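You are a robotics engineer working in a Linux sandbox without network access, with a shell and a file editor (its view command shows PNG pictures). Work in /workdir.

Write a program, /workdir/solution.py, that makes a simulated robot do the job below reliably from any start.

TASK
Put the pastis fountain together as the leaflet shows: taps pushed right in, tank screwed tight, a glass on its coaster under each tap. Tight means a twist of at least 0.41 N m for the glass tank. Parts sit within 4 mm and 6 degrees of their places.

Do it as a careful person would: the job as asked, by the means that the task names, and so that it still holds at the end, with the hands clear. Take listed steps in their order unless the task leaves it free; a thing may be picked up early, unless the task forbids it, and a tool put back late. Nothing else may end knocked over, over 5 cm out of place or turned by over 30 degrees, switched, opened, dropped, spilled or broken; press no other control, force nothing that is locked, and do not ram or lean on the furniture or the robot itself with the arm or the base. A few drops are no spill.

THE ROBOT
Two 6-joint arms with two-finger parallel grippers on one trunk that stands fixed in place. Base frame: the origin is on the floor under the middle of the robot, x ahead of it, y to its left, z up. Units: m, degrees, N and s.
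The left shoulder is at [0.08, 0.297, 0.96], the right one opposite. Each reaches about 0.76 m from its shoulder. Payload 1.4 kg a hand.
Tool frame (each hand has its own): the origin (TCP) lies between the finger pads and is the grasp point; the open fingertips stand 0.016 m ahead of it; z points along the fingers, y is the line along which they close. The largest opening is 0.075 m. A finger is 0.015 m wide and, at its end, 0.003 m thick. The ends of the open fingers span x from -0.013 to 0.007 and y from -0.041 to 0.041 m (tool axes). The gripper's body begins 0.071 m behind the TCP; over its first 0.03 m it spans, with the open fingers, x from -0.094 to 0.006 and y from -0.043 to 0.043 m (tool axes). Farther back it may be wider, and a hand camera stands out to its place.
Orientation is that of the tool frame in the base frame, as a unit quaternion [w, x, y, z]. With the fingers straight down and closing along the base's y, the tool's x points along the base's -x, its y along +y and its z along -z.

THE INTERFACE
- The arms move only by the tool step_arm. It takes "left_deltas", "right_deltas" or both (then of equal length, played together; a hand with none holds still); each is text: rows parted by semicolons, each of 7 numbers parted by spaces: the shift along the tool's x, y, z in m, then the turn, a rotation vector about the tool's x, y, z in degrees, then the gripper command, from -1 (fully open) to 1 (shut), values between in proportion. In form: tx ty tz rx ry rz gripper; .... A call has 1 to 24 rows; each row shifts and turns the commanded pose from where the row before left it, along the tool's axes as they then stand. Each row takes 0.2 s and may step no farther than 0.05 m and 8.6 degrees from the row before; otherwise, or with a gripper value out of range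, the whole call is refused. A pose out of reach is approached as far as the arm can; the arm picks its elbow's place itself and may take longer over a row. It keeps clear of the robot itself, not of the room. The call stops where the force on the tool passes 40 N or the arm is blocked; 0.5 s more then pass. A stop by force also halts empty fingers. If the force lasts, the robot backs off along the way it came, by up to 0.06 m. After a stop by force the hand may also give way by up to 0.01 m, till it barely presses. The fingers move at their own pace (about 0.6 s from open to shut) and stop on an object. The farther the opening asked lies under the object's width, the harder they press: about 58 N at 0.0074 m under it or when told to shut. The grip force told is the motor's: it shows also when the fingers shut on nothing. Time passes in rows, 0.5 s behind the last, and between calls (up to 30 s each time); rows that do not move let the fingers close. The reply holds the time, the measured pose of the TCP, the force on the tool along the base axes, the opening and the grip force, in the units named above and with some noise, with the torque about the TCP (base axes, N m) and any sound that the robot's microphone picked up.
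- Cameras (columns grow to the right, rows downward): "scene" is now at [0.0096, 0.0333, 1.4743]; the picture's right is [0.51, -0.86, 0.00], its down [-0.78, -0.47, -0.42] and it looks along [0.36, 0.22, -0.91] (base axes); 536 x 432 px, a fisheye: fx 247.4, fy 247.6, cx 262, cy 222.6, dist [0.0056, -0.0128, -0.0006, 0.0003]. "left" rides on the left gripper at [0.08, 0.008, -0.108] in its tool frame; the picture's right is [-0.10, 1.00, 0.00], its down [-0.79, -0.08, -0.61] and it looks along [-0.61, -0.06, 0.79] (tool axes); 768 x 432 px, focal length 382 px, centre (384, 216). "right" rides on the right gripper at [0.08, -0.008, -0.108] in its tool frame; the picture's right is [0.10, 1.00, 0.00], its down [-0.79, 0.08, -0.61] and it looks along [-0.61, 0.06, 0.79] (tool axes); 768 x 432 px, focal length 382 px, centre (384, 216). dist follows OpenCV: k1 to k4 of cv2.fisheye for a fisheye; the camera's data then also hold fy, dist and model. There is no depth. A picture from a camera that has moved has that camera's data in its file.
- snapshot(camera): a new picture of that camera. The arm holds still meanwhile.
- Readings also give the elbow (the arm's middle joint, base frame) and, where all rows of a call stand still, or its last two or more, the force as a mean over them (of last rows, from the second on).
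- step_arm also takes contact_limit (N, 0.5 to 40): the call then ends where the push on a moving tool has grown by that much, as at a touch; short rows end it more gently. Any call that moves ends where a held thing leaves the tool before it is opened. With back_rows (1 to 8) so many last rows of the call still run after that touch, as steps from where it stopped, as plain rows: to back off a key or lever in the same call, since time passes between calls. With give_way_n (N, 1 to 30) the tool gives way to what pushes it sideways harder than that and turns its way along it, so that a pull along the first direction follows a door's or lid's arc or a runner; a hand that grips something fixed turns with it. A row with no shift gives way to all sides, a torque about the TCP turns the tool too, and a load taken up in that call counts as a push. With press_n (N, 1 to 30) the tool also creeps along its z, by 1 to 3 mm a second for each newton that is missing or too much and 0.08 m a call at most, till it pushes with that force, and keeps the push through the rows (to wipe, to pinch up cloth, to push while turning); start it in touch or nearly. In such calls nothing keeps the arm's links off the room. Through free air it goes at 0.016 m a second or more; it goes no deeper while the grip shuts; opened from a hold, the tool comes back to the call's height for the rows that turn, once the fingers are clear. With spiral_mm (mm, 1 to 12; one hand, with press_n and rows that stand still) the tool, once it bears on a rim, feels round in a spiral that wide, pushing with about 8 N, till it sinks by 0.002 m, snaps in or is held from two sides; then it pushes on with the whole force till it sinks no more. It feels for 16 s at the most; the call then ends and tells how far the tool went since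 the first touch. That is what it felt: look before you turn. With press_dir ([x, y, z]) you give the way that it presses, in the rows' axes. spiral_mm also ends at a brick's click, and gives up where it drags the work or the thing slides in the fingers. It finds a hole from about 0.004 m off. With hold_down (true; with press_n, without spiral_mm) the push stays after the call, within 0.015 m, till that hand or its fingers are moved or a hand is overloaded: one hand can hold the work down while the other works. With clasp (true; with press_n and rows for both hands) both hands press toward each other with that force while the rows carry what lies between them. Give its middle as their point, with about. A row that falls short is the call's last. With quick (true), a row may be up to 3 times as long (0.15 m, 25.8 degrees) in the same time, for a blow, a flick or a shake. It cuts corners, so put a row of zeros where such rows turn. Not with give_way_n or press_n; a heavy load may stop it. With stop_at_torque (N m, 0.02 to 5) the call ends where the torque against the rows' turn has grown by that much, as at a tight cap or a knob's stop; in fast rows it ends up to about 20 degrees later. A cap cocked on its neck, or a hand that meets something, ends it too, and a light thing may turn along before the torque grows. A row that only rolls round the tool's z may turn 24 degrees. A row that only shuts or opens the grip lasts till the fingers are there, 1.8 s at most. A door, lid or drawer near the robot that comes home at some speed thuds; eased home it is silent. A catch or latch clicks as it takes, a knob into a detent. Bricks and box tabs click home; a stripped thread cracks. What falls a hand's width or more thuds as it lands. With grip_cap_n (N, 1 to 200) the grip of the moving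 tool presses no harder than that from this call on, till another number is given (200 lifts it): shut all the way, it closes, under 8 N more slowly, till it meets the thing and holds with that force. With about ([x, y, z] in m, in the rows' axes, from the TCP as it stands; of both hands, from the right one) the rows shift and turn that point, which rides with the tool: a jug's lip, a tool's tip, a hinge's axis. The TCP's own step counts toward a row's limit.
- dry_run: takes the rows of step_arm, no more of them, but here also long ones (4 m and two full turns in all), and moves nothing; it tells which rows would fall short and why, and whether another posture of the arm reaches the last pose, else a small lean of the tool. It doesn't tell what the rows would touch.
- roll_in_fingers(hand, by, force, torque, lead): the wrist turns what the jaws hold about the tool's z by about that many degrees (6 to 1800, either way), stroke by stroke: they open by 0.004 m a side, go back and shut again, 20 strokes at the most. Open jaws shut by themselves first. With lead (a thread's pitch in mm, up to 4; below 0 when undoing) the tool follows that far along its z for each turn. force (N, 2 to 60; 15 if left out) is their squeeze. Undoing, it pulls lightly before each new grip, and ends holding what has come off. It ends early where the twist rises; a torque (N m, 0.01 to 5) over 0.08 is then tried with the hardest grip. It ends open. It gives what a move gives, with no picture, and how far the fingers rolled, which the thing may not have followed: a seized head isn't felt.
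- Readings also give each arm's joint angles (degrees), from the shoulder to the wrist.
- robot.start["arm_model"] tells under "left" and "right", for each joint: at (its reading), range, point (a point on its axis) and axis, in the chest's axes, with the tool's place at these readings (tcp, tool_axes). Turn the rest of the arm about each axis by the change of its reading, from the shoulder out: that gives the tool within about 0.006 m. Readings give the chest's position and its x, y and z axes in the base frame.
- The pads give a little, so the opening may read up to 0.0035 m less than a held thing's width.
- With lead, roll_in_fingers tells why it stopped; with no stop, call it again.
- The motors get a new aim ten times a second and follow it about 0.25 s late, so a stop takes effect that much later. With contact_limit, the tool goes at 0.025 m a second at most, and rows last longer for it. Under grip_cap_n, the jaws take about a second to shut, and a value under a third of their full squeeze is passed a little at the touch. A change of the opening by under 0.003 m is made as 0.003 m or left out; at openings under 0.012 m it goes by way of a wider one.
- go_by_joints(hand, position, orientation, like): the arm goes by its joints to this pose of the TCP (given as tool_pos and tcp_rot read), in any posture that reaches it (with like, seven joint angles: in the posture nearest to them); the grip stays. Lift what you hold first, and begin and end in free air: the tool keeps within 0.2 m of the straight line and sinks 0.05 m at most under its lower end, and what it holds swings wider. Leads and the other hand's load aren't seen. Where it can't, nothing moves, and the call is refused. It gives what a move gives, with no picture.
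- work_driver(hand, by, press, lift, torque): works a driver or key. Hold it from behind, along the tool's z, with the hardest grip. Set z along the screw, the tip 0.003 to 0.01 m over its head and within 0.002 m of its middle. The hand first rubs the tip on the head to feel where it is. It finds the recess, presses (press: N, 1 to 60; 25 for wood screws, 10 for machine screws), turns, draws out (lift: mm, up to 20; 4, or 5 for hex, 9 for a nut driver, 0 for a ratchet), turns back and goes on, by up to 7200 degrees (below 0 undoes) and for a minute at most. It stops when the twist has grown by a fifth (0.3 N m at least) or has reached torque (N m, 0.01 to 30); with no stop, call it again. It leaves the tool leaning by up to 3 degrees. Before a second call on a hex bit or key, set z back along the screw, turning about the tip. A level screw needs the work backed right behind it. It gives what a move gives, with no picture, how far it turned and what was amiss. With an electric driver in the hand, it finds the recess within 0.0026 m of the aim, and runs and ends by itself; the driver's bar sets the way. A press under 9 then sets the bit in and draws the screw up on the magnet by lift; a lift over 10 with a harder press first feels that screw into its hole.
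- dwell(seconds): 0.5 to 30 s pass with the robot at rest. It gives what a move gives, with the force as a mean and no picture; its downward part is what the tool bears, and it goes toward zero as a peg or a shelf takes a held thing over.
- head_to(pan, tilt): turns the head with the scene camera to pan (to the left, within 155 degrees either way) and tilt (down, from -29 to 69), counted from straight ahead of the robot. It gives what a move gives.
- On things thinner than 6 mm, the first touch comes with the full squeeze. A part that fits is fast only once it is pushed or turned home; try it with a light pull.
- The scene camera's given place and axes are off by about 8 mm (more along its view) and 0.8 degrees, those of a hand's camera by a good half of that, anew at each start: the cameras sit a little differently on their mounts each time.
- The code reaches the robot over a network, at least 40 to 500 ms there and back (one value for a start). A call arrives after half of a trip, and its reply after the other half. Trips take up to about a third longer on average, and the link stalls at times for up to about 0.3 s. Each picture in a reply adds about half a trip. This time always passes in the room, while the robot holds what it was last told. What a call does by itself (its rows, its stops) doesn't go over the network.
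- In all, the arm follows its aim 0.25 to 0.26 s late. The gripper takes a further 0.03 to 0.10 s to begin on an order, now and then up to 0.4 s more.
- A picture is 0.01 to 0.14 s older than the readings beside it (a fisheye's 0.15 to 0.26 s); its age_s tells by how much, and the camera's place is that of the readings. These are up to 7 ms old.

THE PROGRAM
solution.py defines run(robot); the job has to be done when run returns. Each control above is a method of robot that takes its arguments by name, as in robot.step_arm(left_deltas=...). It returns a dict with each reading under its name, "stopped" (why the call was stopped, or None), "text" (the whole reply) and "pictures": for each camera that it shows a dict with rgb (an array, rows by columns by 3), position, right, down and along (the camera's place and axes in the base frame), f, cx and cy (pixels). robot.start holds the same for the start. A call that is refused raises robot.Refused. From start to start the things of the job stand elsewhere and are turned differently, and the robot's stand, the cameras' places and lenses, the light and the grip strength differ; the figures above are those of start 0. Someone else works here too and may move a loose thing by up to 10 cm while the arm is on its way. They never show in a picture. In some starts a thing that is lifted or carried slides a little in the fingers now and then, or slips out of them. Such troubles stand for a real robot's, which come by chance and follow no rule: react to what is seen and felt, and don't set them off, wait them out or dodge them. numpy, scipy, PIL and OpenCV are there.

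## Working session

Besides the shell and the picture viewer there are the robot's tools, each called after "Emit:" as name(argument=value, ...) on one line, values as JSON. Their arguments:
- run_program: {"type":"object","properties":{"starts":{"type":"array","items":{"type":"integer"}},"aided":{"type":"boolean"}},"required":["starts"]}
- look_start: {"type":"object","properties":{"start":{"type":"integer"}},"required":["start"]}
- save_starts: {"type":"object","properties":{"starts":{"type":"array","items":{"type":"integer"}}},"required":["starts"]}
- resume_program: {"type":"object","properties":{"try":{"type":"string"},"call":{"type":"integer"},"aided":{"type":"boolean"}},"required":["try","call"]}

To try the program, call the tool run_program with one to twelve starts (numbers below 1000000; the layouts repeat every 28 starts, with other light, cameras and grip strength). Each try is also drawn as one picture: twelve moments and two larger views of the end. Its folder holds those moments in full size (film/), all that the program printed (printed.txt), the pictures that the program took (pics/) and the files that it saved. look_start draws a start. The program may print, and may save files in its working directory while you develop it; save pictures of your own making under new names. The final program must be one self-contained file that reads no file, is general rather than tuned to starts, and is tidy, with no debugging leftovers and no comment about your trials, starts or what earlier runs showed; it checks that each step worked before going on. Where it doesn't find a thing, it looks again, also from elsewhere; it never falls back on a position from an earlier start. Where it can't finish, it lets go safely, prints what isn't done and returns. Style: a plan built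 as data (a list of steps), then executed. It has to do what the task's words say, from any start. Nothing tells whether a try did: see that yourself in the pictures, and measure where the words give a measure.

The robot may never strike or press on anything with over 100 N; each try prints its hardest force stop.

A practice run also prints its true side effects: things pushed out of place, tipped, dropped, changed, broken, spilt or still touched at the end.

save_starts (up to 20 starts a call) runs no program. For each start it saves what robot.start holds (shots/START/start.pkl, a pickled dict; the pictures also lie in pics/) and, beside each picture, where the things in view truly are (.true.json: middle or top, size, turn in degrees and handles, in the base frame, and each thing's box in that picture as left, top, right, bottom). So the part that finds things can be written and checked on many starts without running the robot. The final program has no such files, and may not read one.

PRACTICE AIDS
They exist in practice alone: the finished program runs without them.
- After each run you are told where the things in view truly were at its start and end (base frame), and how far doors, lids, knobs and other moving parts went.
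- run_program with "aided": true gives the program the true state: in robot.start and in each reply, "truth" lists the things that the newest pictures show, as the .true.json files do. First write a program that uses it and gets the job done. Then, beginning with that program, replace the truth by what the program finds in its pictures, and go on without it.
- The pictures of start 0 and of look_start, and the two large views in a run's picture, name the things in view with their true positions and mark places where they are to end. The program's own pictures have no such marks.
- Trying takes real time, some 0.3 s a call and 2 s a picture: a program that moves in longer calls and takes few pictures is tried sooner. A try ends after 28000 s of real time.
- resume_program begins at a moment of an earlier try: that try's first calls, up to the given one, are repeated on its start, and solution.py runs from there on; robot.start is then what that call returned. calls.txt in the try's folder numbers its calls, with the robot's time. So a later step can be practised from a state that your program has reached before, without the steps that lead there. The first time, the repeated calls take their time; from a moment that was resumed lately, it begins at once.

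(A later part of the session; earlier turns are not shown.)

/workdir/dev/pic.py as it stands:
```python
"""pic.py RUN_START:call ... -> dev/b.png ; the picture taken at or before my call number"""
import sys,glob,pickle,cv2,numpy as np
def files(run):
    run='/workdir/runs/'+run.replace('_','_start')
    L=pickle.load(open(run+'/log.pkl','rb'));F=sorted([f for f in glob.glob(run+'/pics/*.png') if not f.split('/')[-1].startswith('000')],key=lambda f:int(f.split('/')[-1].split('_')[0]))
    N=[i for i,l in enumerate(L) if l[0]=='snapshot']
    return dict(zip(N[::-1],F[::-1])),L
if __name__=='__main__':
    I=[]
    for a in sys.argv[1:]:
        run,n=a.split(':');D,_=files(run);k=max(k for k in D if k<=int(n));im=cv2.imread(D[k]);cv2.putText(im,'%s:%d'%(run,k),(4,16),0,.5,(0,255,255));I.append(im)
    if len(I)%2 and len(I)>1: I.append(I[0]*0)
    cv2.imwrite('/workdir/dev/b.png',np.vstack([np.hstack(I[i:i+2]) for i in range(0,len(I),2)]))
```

Emit:
run_program(starts=[243,244,245,248,249,251,252,254,255,258], aided=true)

```text
start 243: the program ran to its end; ended at 870 s after 557 calls; force stops 0; side effects: none; picture: runs/040_start243/film.png
truly, at the start (base frame, m): fountain foot middle [0.524, 0.126, 0.811], turned -172.0 degrees; blue coaster middle [0.404, 0.252, 0.749], turned 147.0 degrees; blue coaster middle [0.423, 0.007, 0.749], turned -72.0 degrees; pastis glass middle [0.586, 0.235, 0.779], turned 177.0 degrees; pastis glass middle [0.543, -0.11, 0.779], turned -89.0 degrees; tap block middle [0.52, 0.482, 0.762], turned -30.0 degrees; little tap middle [0.445, -0.215, 0.771], turned -89.0 degrees; little tap middle [0.525, -0.214, 0.771], turned -89.0 degrees; rubber seal middle [0.431, 0.43, 0.754], turned -89.0 degrees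; ice sieve middle [0.544, -0.341, 0.763], turned 104.0 degrees; fountain lid middle [0.413, -0.302, 0.763], turned 175.0 degrees; glass tank middle [0.574, 0.344, 0.792], turned -115.0 degrees; yellow parts board middle [0.554, 0.072, 0.749], turned -89.0 degrees
truly, at the end (base frame, m): fountain foot middle [0.49, 0.103, 0.811], turned -179.0 degrees; blue coaster middle [0.561, 0.105, 0.767], turned 132.0 degrees; blue coaster middle [0.418, 0.103, 0.767], turned -102.0 degrees; pastis glass middle [0.562, 0.105, 0.801], turned 177.0 degrees; pastis glass middle [0.419, 0.104, 0.801], turned -74.0 degrees; tap block middle [0.49, 0.103, 0.884], turned 178.0 degrees; little tap middle [0.534, 0.102, 0.88], turned -1.0 degrees; little tap middle [0.446, 0.105, 0.88], turned 178.0 degrees; rubber seal middle [0.491, 0.103, 0.893], turned -121.0 degrees; ice sieve middle [0.491, 0.104, 0.987], turned 147.0 degrees; fountain lid middle [0.492, 0.104, 1.023], turned -144.0 degrees; glass tank middle [0.49, 0.103, 0.946], turned 66.0 degrees
The fountain is assembled.
done: ['lid'] [] calls 557 real 2505 cpu 170 mem 385

start 244: the program ran to its end; ended at 1078 s after 1034 calls; force stops 0; side effects: none; picture: runs/040_start244/film.png
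truly, at the start (base frame, m): fountain foot middle [0.592, 0.116, 0.811], turned 151.0 degrees; blue coaster middle [0.434, 0.346, 0.749], turned 153.0 degrees; blue coaster middle [0.397, 0.012, 0.747], turned -27.0 degrees; pastis glass middle [0.552, 0.307, 0.779], turned -90.0 degrees; pastis glass middle [0.552, -0.057, 0.779], turned -90.0 degrees; tap block middle [0.409, 0.223, 0.762], turned -92.0 degrees; little tap middle [0.452, -0.16, 0.771], turned -90.0 degrees; little tap middle [0.532, -0.16, 0.771], turned -90.0 degrees; rubber seal middle [0.452, 0.485, 0.754], turned -90.0 degrees; ice sieve middle [0.561, -0.288, 0.763], turned 1.0 degrees; fountain lid middle [0.419, -0.309, 0.763], turned 22.0 degrees; glass tank middle [0.566, 0.528, 0.792], turned -49.0 degrees; yellow parts board middle [0.567, 0.125, 0.749], turned -90.0 degrees
truly, at the end (base frame, m): fountain foot middle [0.516, 0.122, 0.811], turned -141.0 degrees; blue coaster middle [0.572, 0.168, 0.767], turned 144.0 degrees; blue coaster middle [0.435, -0.071, 0.749], turned 6.0 degrees; pastis glass middle [0.552, 0.307, 0.779], turned -90.0 degrees; pastis glass middle [0.552, -0.057, 0.779], turned -90.0 degrees; tap block middle [0.409, 0.223, 0.762], turned -92.0 degrees; little tap middle [0.452, -0.158, 0.771], turned -90.0 degrees; little tap middle [0.532, -0.16, 0.771], turned -90.0 degrees; rubber seal middle [0.452, 0.485, 0.754], turned -90.0 degrees; ice sieve middle [0.561, -0.288, 0.763], turned 1.0 degrees; fountain lid middle [0.419, -0.309, 0.763], turned 22.0 degrees; glass tank middle [0.566, 0.528, 0.792], turned -49.0 degrees
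Stopped because the coaster does not go into its seat.
Not done: second coaster, first glass, second glass, tap block, first tap, second tap, seal, tank, sieve, lid
done: ['first coaster'] ['second coaster: the coaster does not go into its seat', 'second coaster: the coaster does not go into its seat', 'second coaster: the coaster does not go into its seat', 'second coaster: the coaster does not go into its seat', 'second coaster: the coaster does not go into its seat', 'second coaster: the coaster does not go into its seat'] calls 1034 real 3820 cpu 271 mem 309

start 245: the program ran to its end; ended at 981 s after 543 calls; force stops 0; side effects: none; picture: runs/040_start245/film.png
truly, at the start (base frame, m): fountain foot middle [0.493, 0.013, 0.811], turned -91.0 degrees; blue coaster middle [0.353, 0.147, 0.749], turned -163.0 degrees; blue coaster middle [0.373, -0.132, 0.749], turned 167.0 degrees; pastis glass middle [0.496, 0.205, 0.779], turned 126.0 degrees; pastis glass middle [0.52, -0.164, 0.779], turned 155.0 degrees; tap block middle [0.481, 0.429, 0.762], turned -30.0 degrees; little tap middle [0.388, -0.27, 0.771], turned -91.0 degrees; little tap middle [0.468, -0.271, 0.771], turned -91.0 degrees; rubber seal middle [0.4, 0.375, 0.754], turned -91.0 degrees; ice sieve middle [0.532, -0.344, 0.763], turned -112.0 degrees; fountain lid middle [0.391, -0.406, 0.763], turned -154.0 degrees; glass tank middle [0.504, 0.323, 0.792], turned -91.0 degrees; yellow parts board middle [0.508, 0.013, 0.749], turned -91.0 degrees
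truly, at the end (base frame, m): fountain foot middle [0.426, 0.038, 0.811], turned -101.0 degrees; blue coaster middle [0.44, 0.109, 0.767], turned 142.0 degrees; blue coaster middle [0.412, -0.033, 0.767], turned -158.0 degrees; pastis glass middle [0.442, 0.107, 0.801], turned 85.0 degrees; pastis glass middle [0.414, -0.032, 0.801], turned -170.0 degrees; tap block middle [0.426, 0.038, 0.884], turned -104.0 degrees; little tap middle [0.416, -0.005, 0.88], turned -104.0 degrees; little tap middle [0.437, 0.08, 0.88], turned 76.0 degrees; rubber seal middle [0.426, 0.038, 0.893], turned 161.0 degrees; ice sieve middle [0.426, 0.037, 0.987], turned -65.0 degrees; fountain lid middle [0.426, 0.037, 1.023], turned -93.0 degrees; glass tank middle [0.426, 0.038, 0.946], turned 79.0 degrees
The fountain is assembled.
done: ['lid'] [] calls 543 real 2720 cpu 179 mem 524

start 248: the program ran to its end; ended at 861 s after 622 calls; force stops 0; side effects: none; picture: runs/040_start248/film.png
truly, at the start (base frame, m): fountain foot middle [0.508, 0.194, 0.811], turned 7.0 degrees; blue coaster middle [0.404, 0.316, 0.749], turned 132.0 degrees; blue coaster middle [0.361, 0.058, 0.749], turned 31.0 degrees; pastis glass middle [0.515, 0.413, 0.779], turned 122.0 degrees; pastis glass middle [0.501, 0.068, 0.779], turned -176.0 degrees; tap block middle [0.398, 0.406, 0.762], turned 111.0 degrees; little tap middle [0.395, -0.106, 0.771], turned -90.0 degrees; little tap middle [0.475, -0.106, 0.771], turned -90.0 degrees; rubber seal middle [0.399, 0.539, 0.754], turned -90.0 degrees; ice sieve middle [0.501, -0.192, 0.763], turned 118.0 degrees; fountain lid middle [0.347, -0.273, 0.759], turned -90.0 degrees; glass tank middle [0.505, 0.515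, 0.792], turned -1.0 degrees; yellow parts board middle [0.512, 0.179, 0.749], turned -90.0 degrees
truly, at the end (base frame, m): fountain foot middle [0.507, 0.194, 0.811], turned 7.0 degrees; blue coaster middle [0.437, 0.184, 0.767], turned 110.0 degrees; blue coaster middle [0.58, 0.203, 0.767], turned 39.0 degrees; pastis glass middle [0.439, 0.184, 0.801], turned -152.0 degrees; tap block middle [0.507, 0.194, 0.884], turned 5.0 degrees; little tap middle [0.464, 0.191, 0.88], turned -176.0 degrees; ice sieve middle [0.507, 0.194, 0.987], turned 153.0 degrees; fountain lid middle [0.507, 0.194, 1.023], turned -5.0 degrees; glass tank middle [0.507, 0.194, 0.946], turned 156.0 degrees
The fountain is assembled.
done: ['lid'] [] calls 622 real 2630 cpu 169 mem 305

start 249: the program ran to its end; ended at 898 s after 541 calls; force stops 0; side effects: none; picture: runs/040_start249/film.png
truly, at the start (base frame, m): fountain foot middle [0.498, 0.054, 0.811], turned -151.0 degrees; blue coaster middle [0.307, 0.128, 0.749], turned -109.0 degrees; blue coaster middle [0.33, -0.113, 0.749], turned -102.0 degrees; pastis glass middle [0.484, 0.211, 0.779], turned -38.0 degrees; pastis glass middle [0.501, -0.202, 0.779], turned -34.0 degrees; tap block middle [0.363, 0.477, 0.759], turned 143.0 degrees; little tap middle [0.352, -0.26, 0.771], turned -90.0 degrees; little tap middle [0.432, -0.26, 0.771], turned -90.0 degrees; rubber seal middle [0.352, 0.385, 0.754], turned -90.0 degrees; ice sieve middle [0.445, -0.434, 0.758], turned 128.0 degrees; fountain lid middle [0.29, -0.364, 0.759], turned 148.0 degrees; glass tank middle [0.49, 0.35, 0.792], turned -129.0 degrees; yellow parts board middle [0.467, 0.025, 0.749], turned -90.0 degrees
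truly, at the end (base frame, m): fountain foot middle [0.498, 0.054, 0.811], turned -151.0 degrees; blue coaster middle [0.436, 0.02, 0.767], turned -139.0 degrees; blue coaster middle [0.562, 0.088, 0.767], turned -44.0 degrees; pastis glass middle [0.563, 0.087, 0.801], turned -10.0 degrees; pastis glass middle [0.436, 0.02, 0.801], turned -19.0 degrees; tap block middle [0.498, 0.054, 0.884], turned 26.0 degrees; little tap middle [0.458, 0.035, 0.88], turned -155.0 degrees; ice sieve middle [0.499, 0.054, 0.987], turned -148.0 degrees; fountain lid middle [0.5, 0.054, 1.023], turned -138.0 degrees; glass tank middle [0.498, 0.054, 0.946], turned 38.0 degrees
The fountain is assembled.
done: ['lid'] [] calls 541 real 2656 cpu 187 mem 491

start 251: the program ran to its end; ended at 716 s after 509 calls; force stops 0; side effects: none; picture: runs/040_start251/film.png
truly, at the start (base frame, m): fountain foot middle [0.537, 0.235, 0.811], turned -115.0 degrees; blue coaster middle [0.354, 0.425, 0.749], turned 79.0 degrees; blue coaster middle [0.351, 0.063, 0.749], turned 161.0 degrees; pastis glass middle [0.519, 0.413, 0.779], turned 1.0 degrees; pastis glass middle [0.497, 0.033, 0.779], turned 134.0 degrees; tap block middle [0.385, 0.186, 0.762], turned -135.0 degrees; little tap middle [0.383, -0.095, 0.771], turned -91.0 degrees; little tap middle [0.463, -0.096, 0.771], turned -91.0 degrees; rubber seal middle [0.391, 0.55, 0.754], turned -91.0 degrees; ice sieve middle [0.38, -0.235, 0.763], turned -30.0 degrees; fountain lid middle [0.531, -0.098, 0.763], turned -127.0 degrees; glass tank middle [0.487, 0.524, 0.792], turned -26.0 degrees; yellow parts board middle [0.502, 0.188, 0.749], turned -91.0 degrees
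truly, at the end (base frame, m): fountain foot middle [0.537, 0.235, 0.811], turned -115.0 degrees; blue coaster middle [0.507, 0.171, 0.767], turned -35.0 degrees; blue coaster middle [0.566, 0.301, 0.767], turned -132.0 degrees; pastis glass middle [0.565, 0.301, 0.801], turned 22.0 degrees; pastis glass middle [0.507, 0.171, 0.801], turned -175.0 degrees; tap block middle [0.537, 0.235, 0.884], turned -117.0 degrees; little tap middle [0.517, 0.196, 0.88], turned -117.0 degrees; ice sieve middle [0.536, 0.236, 0.987], turned 19.0 degrees; fountain lid middle [0.537, 0.236, 1.023], turned -93.0 degrees; glass tank middle [0.537, 0.235, 0.946], turned 148.0 degrees
The fountain is assembled.
done: ['lid'] [] calls 509 real 2201 cpu 176 mem 311

start 252: the program ran to its end; ended at 1017 s after 595 calls; force stops 0; side effects: none; picture: runs/040_start252/film.png
truly, at the start (base frame, m): fountain foot middle [0.497, 0.157, 0.811], turned -63.0 degrees; blue coaster middle [0.436, 0.332, 0.749], turned -89.0 degrees; blue coaster middle [0.459, -0.039, 0.749], turned 127.0 degrees; pastis glass middle [0.535, 0.341, 0.779], turned -89.0 degrees; pastis glass middle [0.543, -0.023, 0.779], turned -89.0 degrees; tap block middle [0.511, 0.451, 0.762], turned -11.0 degrees; little tap middle [0.445, -0.128, 0.771], turned -89.0 degrees; little tap middle [0.525, -0.126, 0.771], turned -89.0 degrees; rubber seal middle [0.432, 0.517, 0.754], turned -89.0 degrees; ice sieve middle [0.593, -0.142, 0.763], turned -18.0 degrees; fountain lid middle [0.554, -0.256, 0.763], turned 66.0 degrees; glass tank middle [0.536, 0.57, 0.792], turned 116.0 degrees; yellow parts board middle [0.554, 0.16, 0.749], turned -89.0 degrees
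truly, at the end (base frame, m): fountain foot middle [0.502, 0.09, 0.811], turned 11.0 degrees; blue coaster middle [0.431, 0.076, 0.767], turned -94.0 degrees; pastis glass middle [0.432, 0.078, 0.801], turned -95.0 degrees; tap block middle [0.502, 0.09, 0.884], turned -172.0 degrees; little tap middle [0.458, 0.084, 0.88], turned -173.0 degrees; ice sieve middle [0.502, 0.09, 0.987], turned -12.0 degrees; fountain lid middle [0.502, 0.09, 1.023], turned 102.0 degrees; glass tank middle [0.502, 0.09, 0.946], turned -96.0 degrees
The fountain is assembled.
done: ['lid'] ['second glass: the glass is not where it was'] calls 595 real 2937 cpu 192 mem 396

start 254: the program ran to its end; ended at 814 s after 592 calls; force stops 0; side effects: none; picture: runs/040_start254/film.png
truly, at the start (base frame, m): fountain foot middle [0.502, 0.175, 0.811], turned -90.0 degrees; blue coaster middle [0.36, 0.265, 0.749], turned 144.0 degrees; blue coaster middle [0.392, 0.032, 0.749], turned 107.0 degrees; pastis glass middle [0.479, -0.025, 0.779], turned 2.0 degrees; tap block middle [0.355, 0.654, 0.745], turned -177.0 degrees; little tap middle [0.402, -0.11, 0.771], turned -90.0 degrees; little tap middle [0.482, -0.11, 0.771], turned -90.0 degrees; rubber seal middle [0.402, 0.535, 0.754], turned -90.0 degrees; ice sieve middle [0.503, -0.283, 0.758], turned 168.0 degrees; fountain lid middle [0.38, -0.236, 0.763], turned 86.0 degrees; glass tank middle [0.544, 0.48, 0.792], turned 91.0 degrees; yellow parts board middle [0.517, 0.175, 0.749], turned -90.0 degrees
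truly, at the end (base frame, m): fountain foot middle [0.459, 0.206, 0.811], turned -139.0 degrees; blue coaster middle [0.513, 0.253, 0.767], turned 170.0 degrees; blue coaster middle [0.405, 0.16, 0.767], turned 118.0 degrees; pastis glass middle [0.404, 0.161, 0.801], turned -119.0 degrees; pastis glass middle [0.514, 0.253, 0.801], turned 58.0 degrees; tap block middle [0.459, 0.206, 0.884], turned 38.0 degrees; little tap middle [0.425, 0.18, 0.88], turned -142.0 degrees; ice sieve middle [0.459, 0.206, 0.987], turned -123.0 degrees; fountain lid middle [0.46, 0.206, 1.023], turned 125.0 degrees; glass tank middle [0.459, 0.206, 0.946], turned -92.0 degrees
The fountain is assembled.
done: ['lid'] [] calls 592 real 2550 cpu 235 mem 402

start 255: the program ran to its end; ended at 870 s after 585 calls; force stops 0; side effects: none; picture: runs/040_start255/film.png
truly, at the start (base frame, m): fountain foot middle [0.461, 0.017, 0.811], turned -1.0 degrees; blue coaster middle [0.349, 0.241, 0.748], turned -106.0 degrees; blue coaster middle [0.347, -0.138, 0.747], turned 93.0 degrees; pastis glass middle [0.502, 0.207, 0.779], turned -90.0 degrees; pastis glass middle [0.544, -0.107, 0.779], turned -176.0 degrees; tap block middle [0.401, 0.451, 0.762], turned 99.0 degrees; little tap middle [0.402, -0.26, 0.771], turned -90.0 degrees; little tap middle [0.482, -0.26, 0.771], turned -90.0 degrees; rubber seal middle [0.402, 0.385, 0.754], turned -90.0 degrees; ice sieve middle [0.334, -0.24, 0.758], turned 97.0 degrees; fountain lid middle [0.551, -0.279, 0.763], turned 122.0 degrees; glass tank middle [0.526, 0.386, 0.792], turned -80.0 degrees; yellow parts board middle [0.517, 0.025, 0.749], turned -90.0 degrees
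truly, at the end (base frame, m): fountain foot middle [0.408, 0.047, 0.811], turned -90.0 degrees; blue coaster middle [0.407, 0.119, 0.767], turned -30.0 degrees; blue coaster middle [0.408, -0.025, 0.767], turned -175.0 degrees; pastis glass middle [0.407, 0.117, 0.801], turned -135.0 degrees; pastis glass middle [0.409, -0.024, 0.801], turned -145.0 degrees; tap block middle [0.408, 0.047, 0.884], turned 87.0 degrees; little tap middle [0.406, 0.003, 0.88], turned -93.0 degrees; little tap middle [0.41, 0.091, 0.88], turned 87.0 degrees; ice sieve middle [0.407, 0.047, 0.987], turned 139.0 degrees; fountain lid middle [0.408, 0.047, 1.023], turned 165.0 degrees; glass tank middle [0.408, 0.047, 0.946], turned 72.0 degrees
The fountain is assembled.
done: ['lid'] ['first glass: the glass is not where it was', 'sieve: the sieve is not where it was'] calls 585 real 2524 cpu 196 mem 491

start 258: the program ran to its end; ended at 962 s after 560 calls; force stops 0; side effects: none; picture: runs/040_start258/film.png
truly, at the start (base frame, m): fountain foot middle [0.48, 0.113, 0.811], turned -2.0 degrees; blue coaster middle [0.343, 0.372, 0.746], turned -50.0 degrees; blue coaster middle [0.402, -0.05, 0.749], turned -90.0 degrees; pastis glass middle [0.52, 0.301, 0.779], turned 13.0 degrees; pastis glass middle [0.545, -0.066, 0.779], turned 71.0 degrees; tap block middle [0.44, 0.555, 0.762], turned 56.0 degrees; little tap middle [0.402, -0.16, 0.771], turned -90.0 degrees; little tap middle [0.482, -0.16, 0.771], turned -90.0 degrees; rubber seal middle [0.402, 0.485, 0.754], turned -90.0 degrees; ice sieve middle [0.522, -0.252, 0.763], turned -62.0 degrees; fountain lid middle [0.407, -0.297, 0.763], turned 135.0 degrees; glass tank middle [0.491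, 0.456, 0.792], turned -93.0 degrees
truly, at the end (base frame, m): fountain foot middle [0.48, 0.113, 0.811], turned -2.0 degrees; blue coaster middle [0.408, 0.117, 0.767], turned 159.0 degrees; blue coaster middle [0.552, 0.111, 0.767], turned -77.0 degrees; pastis glass middle [0.407, 0.115, 0.801], turned 84.0 degrees; tap block middle [0.48, 0.113, 0.884], turned -5.0 degrees; little tap middle [0.436, 0.117, 0.88], turned 174.0 degrees; ice sieve middle [0.481, 0.113, 0.987], turned -9.0 degrees; fountain lid middle [0.482, 0.113, 1.023], turned 173.0 degrees; glass tank middle [0.48, 0.113, 0.946], turned 70.0 degrees
The fountain is assembled.
done: ['lid'] ['sieve: the right hand cannot reach along its way'] calls 560 real 2957 cpu 261 mem 423
```

```bash
cd /workdir; python3 dev/lg.py 040 | cut -c1-260 | head -60; grep -n "STEP" runs/040_start244/log.txt
```

```text
== start243 63 survey max err 4 | 63 foot: foL18/0 [0.488 0.102] 1 | 83 1coaster: coL20/0 a7 =-0.5/0.5 (-1 1 0) | 118 2coaster: coR30/0 a4 =-0.3/0.8 (0 0 0) | 146 1glass: glL30/0 a6 =1.5/0.4 (1 0 0) | 181 2glass: glR30/0 a5 =1.0/1.0 (1 2 0) | 209 block: blL20/
   379 NOTE thread True
 twist 64 ..5 11 50 49 69 83 =0.6/0.3 (0 0 1) | 500 sieve: siR52/0 a4 =-1.4/2.8 (1 0 -2) | 528 lid: liR52/0 a5 =-1.2/2.1 (1 0 0)
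== start244 63 survey max err 11 | 63 foot: foL30/0 [0.517 0.124] 40 | 82 1coaster: coL20/0 a3 =-0.5/1.0 (0 1 0) | 110 2coaster: coR30/0 tilt22
   121 ?? truth blue coaster [0.392, 0.013, 0.771] -24.0 20
   123 ?? truth blue coaster [0.454, 0.066, 0.79] -10.0 1
   125 ?? truth blue coaster [0.462, 0.075, 0.778] -11.0 1
 a7 a8
   165 ?? truth blue coaster [0.462, 0.077, 0.786] -11.0 1
 a7 a8 a5 a7 a7 a7
   285 TROUBLE Trouble('the coaster does not go into its seat') fit>run>tries
 | 285 2coaster: a8X a7 a5 a5 a5 a8X a8X a8
   432 TROUBLE Trouble('the coaster does not go into its seat') fit>run>tries
 | 432 2coaster: a5 a6 a5 a5 a5 a5 a5 a6
   566 TROUBLE Trouble('the coaster does not go into its seat') fit>run>tries
 | 566 2coaster: a5 a7 a5 a7 a5 a7 a5 a8
   716 TROUBLE Trouble('the coaster does not go into its seat') fit>run>tries
 | 716 2coaster: a5 a8X a7 a5 a6 a8 a7 a8
   870 TROUBLE Trouble('the coaster does not go into its seat') fit>run>tries
 | 870 2coaster: a5 a8X a8X a7 a7 a5 a8 a6
   1022 TROUBLE Trouble('the coaster does not go into its seat') fit>run>tries
   1024 ?? truth blue coaster [0.431, -0.073, 0.78] 6.0 0
   1033 ?? truth blue coaster [0.435, -0.071, 0.749] 6.0 0

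== start245 63 survey max err 3 | 63 foot: foL25/1 [0.424 0.037] 78 | 82 1coaster: coL30/0 a4 =-0.2/0.3 (0 0 0) | 109 2coaster: coR30/0 a4 =-0.3/0.1 (0 0 0) | 137 1glass: glL30/0 a5 =2.3/0.6 (2 -2 0) | 169 2glass: glR30/0 a5 =1.0/1.1 (2 0 0) | 201 block: blL20
   363 NOTE thread True
 twist 63 ..10 3 21 68 69 93 =0.6/0.1 (0 0 1) | 482 sieve: siR38/0 a5 =-1.1/0.4 (0 -1 -2) | 514 lid: liR38/0 a4 =-1.1/0.6 (0 0 0)
== start248 63 survey max err 4 | 63 foot: [0.506 0.195] 8 | 63 1coaster: coL20/0 a3 =-0.4/1.4 (0 0 0) | 86 2coaster: coL30/0 a4 =-0.5/1.5 (0 -1 0) | 111 1glass: glL30/0 a5 =0.7/0.9 (0 0 0) | 139 2glass: glL30/0 a5 =1.0/1.0 (2 0 0) | 167 block: blL20/0 a5 =-0.
   413 NOTE thread True
 twist 64 ..18 12 50 47 69 92 =0.2/0.2 (0 0 1) | 534 sieve: siL45/0 a5 =-0.8/0.9 (0 -1 -2) | 567 lid: liR20/0 tilt26 liL38/0 a5 =-1.8/0.8 (0 0 0)
== start249 63 survey max err 5 | 63 foot: [0.495 0.055] 29 | 63 1coaster: coL20/0 a4 a3 =-0.6/0.1 (-1 0 0) | 104 2coaster: coR30/0 a4 =-0.1/0.8 (1 1 0) | 134 1glass: glL30/0 a4 =1.5/2.0 (1 -1 0) | 164 2glass: glR30/0 a5 =1.3/0.5 (0 0 0) | 193 block: blL30/0 t
   362 NOTE thread True
 twist 64 ..11 16 11 25 49 82 =0.3/0.2 (0 0 1) | 482 sieve: siR45/0 tilt21 a3 =-1.2/2.4 (1 0 -2) | 507 lid: liL52/0 tilt28 a5 =-1.3/2.7 (1 0 0)
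== start251 63 survey max err 6 | 63 foot: [0.533 0.236] 66 | 63 1coaster: coL10/0 a3 =-0.2/0.8 (-1 0 0) | 88 2coaster: coL10/0 a3 =-0.6/0.6 (0 0 0) | 114 1glass: glL20/0 a5 =-0.0/1.6 (-1 1 0) | 141 2glass: glL30/0 a5 =0.2/0.4 (0 0 0) | 169 block: blL20/0 a5 =
   333 NOTE thread True
 twist 61 ..9 14 16 14 57 74 =0.1/0.1 (0 0 1) | 446 sieve: siL38/0 a5 =-0.8/0.4 (0 1 -2) | 477 lid: liL38/0 a5 =-2.3/0.8 (1 0 0)
== start252 63 survey max err 4 | 63 foot: foL25/0 [0.501 0.088] 11 | 82 1coaster: coL20/0 a5 a6 a5 =-0.3/0.9 (-2 1 0) | 146 2coaster: coL30/0 a4 =-0.8/1.4 (0 1 0) | 175 1glass: glL30/0 a5 =0.9/0.3 (2 0 0) | 202 2glass: glR30/0
   209 !! stopped in row 4 (right hand): the held thing left the tool; the commanded pose is now the measured one None
   209 TROUBLE Missing('the glass is not where it was') fit>fetch>take>line>follow>send
 | 209 2glass:
   211 find glass [0.548 -0.018 0.815]
   220 found [0.542 -0.027 0.779] tilt 1 [0.545, -0.027, 0.779]
 glR30/0 a5 =1.0/0.9 (1 2 0) | 254 block: blL20/0 a5 =-0.9/1.1 (0 1 0) | 283 1tap: taL36/2 a5 =0.9/0.4 (0 0 -1) | 316 2tap: taR36/3 a5 =0.3/0.3 (0 0 -1) | 349 seal: seL20/0 a5 =0.6/1.2 (-1 0 0) | 377 tank: taL38/0 a4
   416 NOTE thread True
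 twist 63 ..19 10 34 49 57 74 =0.1/0.3 (0 0 1) | 532 sieve: siR52/0 a5 =-1.0/0.8 (-1 -1 -2) | 564 lid: liR52/0 a4 =-0.9/0.9 (0 0 0)
== start254 63 survey max err 6 | 63 foot: foL25/1 [0.456 0.206] 41 | 84 1coaster: coL10/0 a5 =-0.4/0.6 (0 0 0) | 113 2coaster: coR30/0 a4 =-0.5/0.7 (0 0 0) | 139 1glass: glL20/0 a5 =1.8/0.3 (1 0 0) | 170 2glass: glL30/0 a5 =1.1/1.7 (-1 2 0) | 200 block: blL84
   387 NOTE thread True
 twist 62 ..7 13 30 47 61 83 =0.2/0.0 (0 0 1) | 503 sieve: siR30/0 tilt22 siL30/0 a5 =-0.8/0.5 (0 0 -2) | 558 lid: liL45/0
   571 ?? truth fountain lid [0.378, -0.234, 0.789] 86.0 1
 a5 =-2.7/1.4 (1 0 0)
== start255 63 survey max err 4 | 63 foot: foL25/0 [0.407 0.046] -89 | 82 1coaster: coL10/0 tilt23 a4 =-0.3/0.5 (0 0 0) | 110 2coaster: coL0/0 tilt25 a4 =-0.3/0.6 (-1 0 0) | 136 1glass: glR30/0
   140 ?? truth pastis glass [0.457, -0.12, 0.779] -176.0 0
   140 TROUBLE Missing('the glass is not where it was') fit>fetch>take>grasp>refit
 | 140 1glass:
   140 find glass [0.543 -0.107 0.777]
   153 found [0.456 -0.120 0.780] tilt 1 [0.457, -0.12, 0.779]
 glR30/0 a5 a5 =0.4/0.6 (1 1 0) | 197 2glass: glL30/0 a5 =1.9/0.7 (0 -2 0) | 228 block: blL20/0 a5 =-0.6/0.4 (-1 0 0) | 259 1tap: taR28/0 a5 =0.6/0.8 (-1 0 -1) | 290 2tap: taR36/2 a5 =0.5/0.8 (-1 1 -1) | 324 seal: seL20/0 a6 =1.2/0.9 (-1 -1 0) | 357 tank: taL3
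   396 NOTE thread True
 twist 61 ..14 13 7 16 52 72 =0.3/0.1 (0 0 1) | 508 sieve: siL30/0 tilt22
   520 !! stopped in row 4 (left hand): the held thing left the tool; the commanded pose is now the measured one None
3:63 STEP foot clock 98 real 351
13:82 STEP first coaster clock 156 real 692
42:110 STEP second coaster clock 192 real 792
329:285 STEP second coaster clock 371 real 1406
588:432 STEP second coaster clock 509 real 1816
804:566 STEP second coaster clock 637 real 2201
1052:716 STEP second coaster clock 778 real 2724
1317:870 STEP second coaster clock 922 real 3261
```

```bash
cd /workdir; awk 'NR<=150' runs/040_start244/log.txt | cut -c1-170
```

```text
63 surveyed foot 9 | block 5 | seal 8 | coaster 7 | coaster 5 | lid 8 | glass 9 | tank 11 | tap 4 | glass 8 | sieve 9 | tap 6
CHECKPOINT survey call 63
63 STEP foot clock 98 real 351
63   take foot left grip 0 lean 30 [0.593 0.121 0.803] tilt 1
66    refit foot 0.67 n414 [0.7 -3.0 1.8] [-0.2 -0.1 -0.3] sd [0.4 0.3 0.4 0.1 0.1 0.2]
68    settle 1 [0.7 1.6 -0.1] [-0.2 -0.2 -0.0]
69    shut w 11.8 58N
71    held foot 0.72 n435 [-0.4 0.2 0.5] [0.2 -0.3 -0.1] sd [0.2 0.1 0.4 0.1 0.1 0.2]
73    held foot 0.72 n452 [0.3 0.2 -0.5] [2.9 -3.9 -0.8] sd [0.2 0.1 0.4 0.1 0.1 0.1]
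81    refit foot 0.72 n386 [0.1 -1.3 -0.5] [0.1 -0.3 -0.2] sd [0.3 0.3 0.4 0.1 0.1 0.2]
81   foot at [0.517 0.124] 40
CHECKPOINT foot call 82
82 STEP first coaster clock 156 real 692
82   take coaster left grip 0 lean 20 [0.430 0.348 0.744] tilt 2
85    refit coaster 0.76 n327 [0.4 1.0 0.1] [0.2 -0.1 -0.0] sd [0.3 0.1 0.3 0.3 0.3 2.0]
91    settle 5 [-0.8 -0.3 -0.7] [0.3 0.0 0.1]
92    shut w 56.2 17N
94    held coaster 0.70 n305 [-0.2 -0.1 -0.4] [-0.2 -0.2 0.0] sd [0.2 0.1 0.3 0.7 0.2 1.8]
96    held coaster 0.67 n308 [-0.8 -0.1 -1.1] [0.5 -1.6 -0.1] sd [0.2 0.1 0.3 0.6 0.2 1.8]
96    refit foot 0.58 n516 [-1.7 -0.7 0.2] [0.2 -0.0 0.0] sd [0.1 0.0 0.0 0.0 0.1 0.1]
97    stray [2.3 -0.7 -0.0]
98    held coaster 0.68 n308 [-0.1 -0.0 0.1] [0.0 0.1 -0.0] sd [0.2 0.1 0.3 0.6 0.2 1.8]
98    refit foot 0.57 n491 [1.0 2.1 0.4] [0.1 -0.0 0.2] sd [0.1 0.0 0.1 0.0 0.1 0.1]
98    offset out 15.2 aside 3.2 turn 0.7 true [0.0 -2.3 16.5] tilt 1/0
99    stray [1.6 -0.7 -0.0]
100    held coaster 0.69 n308 [-0.1 -0.0 0.1] [-0.0 0.1 -0.0] sd [0.2 0.1 0.3 0.6 0.2 1.8]
100    refit foot 0.54 n480 [-0.2 0.2 -0.2] [0.1 0.0 -0.0] sd [0.1 0.0 0.1 0.0 0.1 0.1]
100    offset out 11.4 aside 1.9 turn 0.7 true [1.0 -0.3 12.5] tilt 1/0
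101    stray [-1.1 1.0 0.0]
102    held coaster 0.72 n308 [-0.1 -0.0 0.1] [0.0 0.0 -0.0] sd [0.2 0.1 0.3 0.6 0.2 1.8]
102    refit foot 0.56 n487 [0.5 -0.1 0.1] [0.3 0.1 0.0] sd [0.1 0.0 0.1 0.0 0.1 0.1]
102    offset out 1.6 aside 1.9 turn 0.4 true [-2.0 1.7 2.5] tilt 0/0
102   approach 3 [-1.4 0.2 0.0]
106    held coaster 0.68 n308 [0.0 0.0 -0.0] [-0.0 0.2 0.0] sd [0.2 0.1 0.3 0.6 0.2 1.8]
106    refit foot 0.56 n485 [-0.5 -0.8 0.0] [0.3 0.1 -0.1] sd [0.1 0.0 0.0 0.0 0.1 0.1]
106    offset out -0.1 aside 1.0 turn 0.9 true [0.0 0.7 0.5] tilt 1/0
109   check left
109    refit foot 0.66 n593 [-0.8 -1.6 0.5] [0.1 -0.1 -0.3] sd [0.1 0.0 0.1 0.0 0.1 0.1]
109    refit coaster 0.73 n321 [0.0 0.0 -0.4] [0.2 -0.1 -0.0] sd [0.2 0.2 0.3 0.3 0.3 2.0]
109    offset out -0.5 aside 1.0 turn 0.1 true [0.0 0.7 0.5] tilt 0/0
CHECKPOINT first coaster call 110
110 STEP second coaster clock 192 real 792
110   take coaster right grip 0 lean 30 [0.396 0.014 0.743] tilt 22
114    refit coaster 0.78 n282 [7.3 9.3 3.1] [0.4 0.2 0.1] sd [0.5 0.3 0.1 0.8 0.2 1.9]
116    refit coaster 0.76 n301 [2.0 -2.1 -0.3] [-0.2 0.0 -0.0] sd [0.4 0.2 0.1 0.8 0.2 1.9]
118    settle 1 [0.0 0.4 1.0] [0.3 -0.2 0.0]
119    shut w 55.9 17N
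121   ?? truth blue coaster [0.392, 0.013, 0.771] -24.0 20
121    held coaster 0.68 n275 [-2.2 3.0 -0.4] [0.1 2.8 -0.9] sd [0.2 0.1 0.3 1.0 0.2 1.5]
123   ?? truth blue coaster [0.454, 0.066, 0.79] -10.0 1
123    held coaster 0.64 n279 [-1.8 -1.2 0.2] [-0.6 -0.4 0.3] sd [0.2 0.1 0.3 1.0 0.2 1.5]
123    refit foot 0.41 n520 [2.8 7.8 0.2] [0.8 -0.7 0.5] sd [0.1 0.1 0.1 0.1 0.1 0.1]
123    refit foot 0.62 n515 [4.0 9.1 0.6] [0.4 -0.4 0.1] sd [0.1 0.1 0.1 0.1 0.1 0.1]
124    stray [-0.5 0.9 0.0]
125   ?? truth blue coaster [0.462, 0.075, 0.778] -11.0 1
125    held coaster 0.65 n279 [0.0 0.0 -0.0] [0.0 -0.1 0.0] sd [0.2 0.1 0.3 1.0 0.2 1.5]
125    refit foot 0.60 n538 [-2.6 2.0 0.3] [0.4 -0.3 0.1] sd [0.1 0.1 0.1 0.1 0.1 0.1]
125    offset out 11.2 aside 2.3 turn 0.4 true [2.0 -0.7 11.5] tilt 1/0
126    stray [2.9 -0.7 -0.0]
127    held coaster 0.65 n279 [0.0 0.0 -0.0] [0.0 0.0 -0.0] sd [0.2 0.1 0.3 1.0 0.2 1.5]
127    refit foot 0.60 n555 [0.6 0.1 0.0] [0.5 -0.4 0.1] sd [0.1 0.1 0.1 0.1 0.1 0.1]
127    offset out 10.2 aside 2.4 turn 0.5 true [2.0 -0.7 10.5] tilt 1/0
128    stray [1.2 -1.0 -0.0]
129    held coaster 0.68 n279 [-0.1 -0.1 0.1] [-0.0 0.1 0.0] sd [0.2 0.1 0.3 1.0 0.2 1.5]
129    refit foot 0.63 n564 [-0.4 0.3 -0.0] [0.4 -0.4 0.1] sd [0.1 0.1 0.1 0.1 0.1 0.1]
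129    offset out 6.2 aside 1.9 turn 0.3 true [2.0 -0.7 6.5] tilt 1/0
130    stray [2.4 0.9 -0.0]
131    held coaster 0.66 n279 [-0.1 -0.1 0.0] [0.0 0.0 -0.0] sd [0.2 0.1 0.3 1.0 0.2 1.5]
131    refit foot 0.63 n559 [0.2 0.3 0.1] [0.4 -0.5 0.0] sd [0.1 0.1 0.1 0.1 0.1 0.1]
131    offset out 4.9 aside 2.1 turn 0.7 true [2.0 1.3 5.5] tilt 1/0
132    stray [2.7 1.8 -0.0]
133    held coaster 0.66 n279 [0.1 0.0 -0.0] [-0.0 -0.0 0.0] sd [0.2 0.1 0.3 1.0 0.2 1.5]
133    refit foot 0.62 n560 [-0.0 -0.0 -0.1] [0.4 -0.4 0.0] sd [0.1 0.1 0.1 0.1 0.1 0.1]
133    offset out 4.7 aside 3.3 turn 1.1 true [3.0 2.3 5.5] tilt 1/0
134    stray [3.0 2.2 -0.0]
135    held coaster 0.65 n279 [0.0 0.0 -0.0] [0.0 -0.0 0.0] sd [0.2 0.1 0.3 1.0 0.2 1.5]
135    refit foot 0.62 n555 [0.2 0.0 0.9] [0.4 -0.5 -0.1] sd [0.1 0.1 0.1 0.1 0.1 0.1]
135    offset out 4.6 aside 3.6 turn 1.5 true [3.0 2.3 5.5] tilt 2/0
136    stray [0.8 0.8 -0.0]
137    held coaster 0.64 n279 [0.0 0.0 -0.0] [0.0 -0.0 0.0] sd [0.2 0.1 0.3 1.0 0.2 1.5]
137    refit foot 0.63 n561 [0.2 0.1 0.2] [0.5 -0.4 0.0] sd [0.1 0.1 0.1 0.1 0.1 0.1]
137    offset out 4.6 aside 1.1 turn 1.8 true [1.0 1.3 5.5] tilt 2/0
137   approach 7 [-7.0 -4.9 0.1]
141    held coaster 0.65 n279 [-0.0 -0.0 0.0] [0.0 0.0 -0.0] sd [0.2 0.1 0.3 1.0 0.2 1.5]
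141    refit foot 0.64 n566 [2.6 -2.5 -0.4] [0.5 -0.5 -0.3] sd [0.1 0.1 0.1 0.1 0.1 0.1]
141    offset out 4.5 aside 1.2 turn 1.7 true [-1.0 0.3 4.5] tilt 2/0
143    held coaster 0.65 n279 [0.1 0.0 -0.1] [0.0 -0.0 0.0] sd [0.2 0.1 0.3 1.0 0.2 1.5]
143    refit foot 0.59 n517 [-0.4 -0.6 -0.3] [0.4 -0.5 -0.0] sd [0.1 0.1 0.1 0.1 0.1 0.1]
144    stray [-0.0 1.3 0.0]
145    held coaster 0.64 n279 [0.0 0.0 -0.0] [0.0 -0.0 -0.0] sd [0.2 0.1 0.3 1.0 0.2 1.5]
145    refit foot 0.62 n530 [-0.2 0.6 1.2] [0.5 -0.5 0.0] sd [0.1 0.1 0.1 0.1 0.1 0.1]
145    offset out 13.5 aside 0.7 turn 0.3 true [-0.0 1.3 13.5] tilt 0/0
146    stray [0.0 0.1 0.0]
147    held coaster 0.67 n279 [-0.0 -0.0 0.0] [0.0 0.0 -0.0] sd [0.2 0.1 0.3 1.0 0.2 1.5]
147    refit foot 0.60 n552 [0.1 -0.3 -1.4] [0.5 -0.5 -0.0] sd [0.1 0.1 0.1 0.1 0.1 0.1]
147    offset out 11.0 aside 0.4 turn 0.3 true [-0.0 0.3 11.5] tilt 1/0
148    stray [-0.6 -0.5 0.0]
149    held coaster 0.67 n279 [-0.1 -0.1 0.1] [-0.0 0.1 -0.0] sd [0.2 0.1 0.3 1.0 0.2 1.5]
149    refit foot 0.64 n576 [0.2 -0.1 -0.3] [0.4 -0.5 -0.0] sd [0.1 0.1 0.1 0.1 0.1 0.1]
149    offset out 5.5 aside 1.1 turn 0.1 true [-1.0 0.3 5.5] tilt 0/0
150    stray [-0.2 0.3 0.0]
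151    held coaster 0.66 n279 [0.0 -0.0 -0.0] [-0.0 -0.0 0.0] sd [0.2 0.1 0.3 1.0 0.2 1.5]
151    refit foot 0.64 n570 [-0.2 0.1 -0.1] [0.4 -0.5 0.0] sd [0.1 0.1 0.1 0.1 0.1 0.1]
151    offset out 4.9 aside 0.3 turn 0.2 true [-0.0 0.3 5.5] tilt 0/0
152    stray [1.2 1.4 -0.0]
153    held coaster 0.65 n279 [0.0 0.0 -0.0] [0.0 -0.0 -0.0] sd [0.2 0.1 0.3 1.0 0.2 1.5]
153    refit foot 0.64 n560 [0.0 0.0 0.4] [0.4 -0.5 -0.0] sd [0.1 0.1 0.1 0.1 0.1 0.1]
153    offset out 4.8 aside 1.8 turn 0.6 true [1.0 1.3 5.5] tilt 1/0
154    stray [1.7 2.0 -0.0]
155    held coaster 0.65 n280 [-0.0 -0.0 0.0] [-0.0 -0.0 0.0] sd [0.2 0.1 0.3 1.0 0.2 1.5]
155    refit foot 0.63 n561 [-0.1 0.0 -0.2] [0.4 -0.4 0.0] sd [0.1 0.1 0.1 0.1 0.1 0.1]
155    offset out 4.6 aside 2.6 turn 0.9 true [2.0 2.3 5.5] tilt 1/0
156    stray [2.0 2.7 -0.0]
157    held coaster 0.65 n280 [-0.0 -0.0 0.0] [-0.0 0.0 0.0] sd [0.2 0.1 0.3 1.0 0.2 1.5]
157    refit foot 0.62 n564 [-0.0 0.6 1.2] [0.4 -0.5 0.0] sd [0.1 0.1 0.1 0.1 0.1 0.1]
157    offset out 4.4 aside 2.8 turn 1.9 true [2.0 2.3 4.5] tilt 2/0
158    stray [0.2 -1.3 -0.0]
159    held coaster 0.65 n279 [0.1 0.1 -0.0] [0.0 -0.0 -0.0] sd [0.2 0.1 0.3 1.0 0.2 1.5]
159    refit foot 0.64 n568 [0.9 -0.9 0.1] [0.4 -0.5 -0.1] sd [0.1 0.1 0.1 0.1 0.1 0.1]
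159    offset out 4.4 aside 0.7 turn 1.7 true [-0.0 0.3 4.5] tilt 2/0
159   approach 8 [-4.7 -5.3 0.0]
163    held coaster 0.68 n280 [-0.1 -0.1 0.0] [0.0 0.0 -0.0] sd [0.2 0.1 0.3 1.0 0.2 1.5]
163    refit foot 0.64 n566 [-1.4 1.5 -0.4] [0.5 -0.5 0.2] sd [0.1 0.1 0.1 0.1 0.1 0.1]
163    offset out 4.6 aside 2.6 turn 1.2 true [-2.0 -1.7 5.5] tilt 1/0
165   ?? truth blue coaster [0.462, 0.077, 0.786] -11.0 1
165    held coaster 0.66 n279 [0.2 0.1 -0.1] [0.1 -0.0 -0.0] sd [0.2 0.1 0.3 1.0 0.2 1.5]
165    refit foot 0.62 n489 [-0.6 -0.5 -0.4] [0.5 -0.4 -0.0] sd [0.1 0.1 0.1 0.1 0.1 0.1]
166    stray [-0.2 1.4 0.0]
167    held coaster 0.66 n280 [0.0 0.0 -0.0] [-0.0 -0.1 0.0] sd [0.2 0.1 0.3 1.0 0.2 1.5]
167    refit foot 0.60 n544 [-0.9 0.9 -0.6] [0.4 -0.5 0.1] sd [0.1 0.1 0.1 0.1 0.1 0.1]
167    offset out 11.8 aside 0.9 turn 0.1 true [1.0 0.3 12.5] tilt 0/0
168    stray [0.2 0.0 -0.0]
169    held coaster 0.66 n280 [-0.1 -0.1 0.0] [-0.0 0.0 -0.0] sd [0.2 0.1 0.3 1.0 0.2 1.5]
169    refit foot 0.62 n554 [0.0 0.1 0.3] [0.4 -0.5 0.0] sd [0.1 0.1 0.1 0.1 0.1 0.1]
169    offset out 9.6 aside 0.2 turn 0.1 true [-0.0 0.3 10.5] tilt 0/0
170    stray [0.1 0.5 0.0]
171    held coaster 0.67 n280 [0.0 -0.0 0.0] [-0.0 -0.0 0.0] sd [0.2 0.1 0.3 1.0 0.2 1.5]
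171    refit foot 0.62 n564 [-0.3 0.4 -0.1] [0.4 -0.5 0.0] sd [0.1 0.1 0.1 0.1 0.1 0.1]
171    offset out 7.4 aside 0.3 turn 0.1 true [-0.0 0.3 7.5] tilt 0/0
172    stray [0.2 0.1 -0.0]
173    held coaster 0.66 n280 [-0.1 -0.1 0.1] [0.0 0.0 0.0] sd [0.2 0.1 0.3 1.0 0.2 1.5]
173    refit foot 0.63 n574 [0.1 -0.1 0.3] [0.4 -0.5 -0.0] sd [0.1 0.1 0.1 0.1 0.1 0.1]
173    offset out 4.8 aside 0.1 turn 0.3 true [-0.0 0.3 5.5] tilt 1/0
174    stray [1.8 0.9 -0.0]
175    held coaster 0.66 n280 [0.0 0.0 -0.0] [0.0 -0.0 -0.0] sd [0.2 0.1 0.3 1.0 0.2 1.5]
175    refit foot 0.63 n564 [0.5 -0.5 -0.3] [0.4 -0.5 -0.1] sd [0.1 0.1 0.1 0.1 0.1 0.1]
175    offset out 4.6 aside 1.9 turn 0.8 true [2.0 1.3 5.5] tilt 1/0
176    stray [2.4 2.7 -0.0]
177    held coaster 0.65 n280 [-0.0 -0.0 0.0] [-0.0 0.0 0.0] sd [0.2 0.1 0.3 1.0 0.2 1.5]
177    refit foot 0.62 n558 [-0.0 0.2 -0.0] [0.4 -0.5 0.0] sd [0.1 0.1 0.1 0.1 0.1 0.1]
```

```bash
cd /workdir; python3 dev/pic.py 040_244:114 040_244:116 040_244:121 040_244:141; ls runs/040_start244/film | head -20
```

```text
00_0s.png
01_38s.png
02_79s.png
03_129s.png
04_183s.png
05_259s.png
06_358s.png
07_494s.png
08_677s.png
09_792s.png
10_925s.png
11_1078s.png
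```

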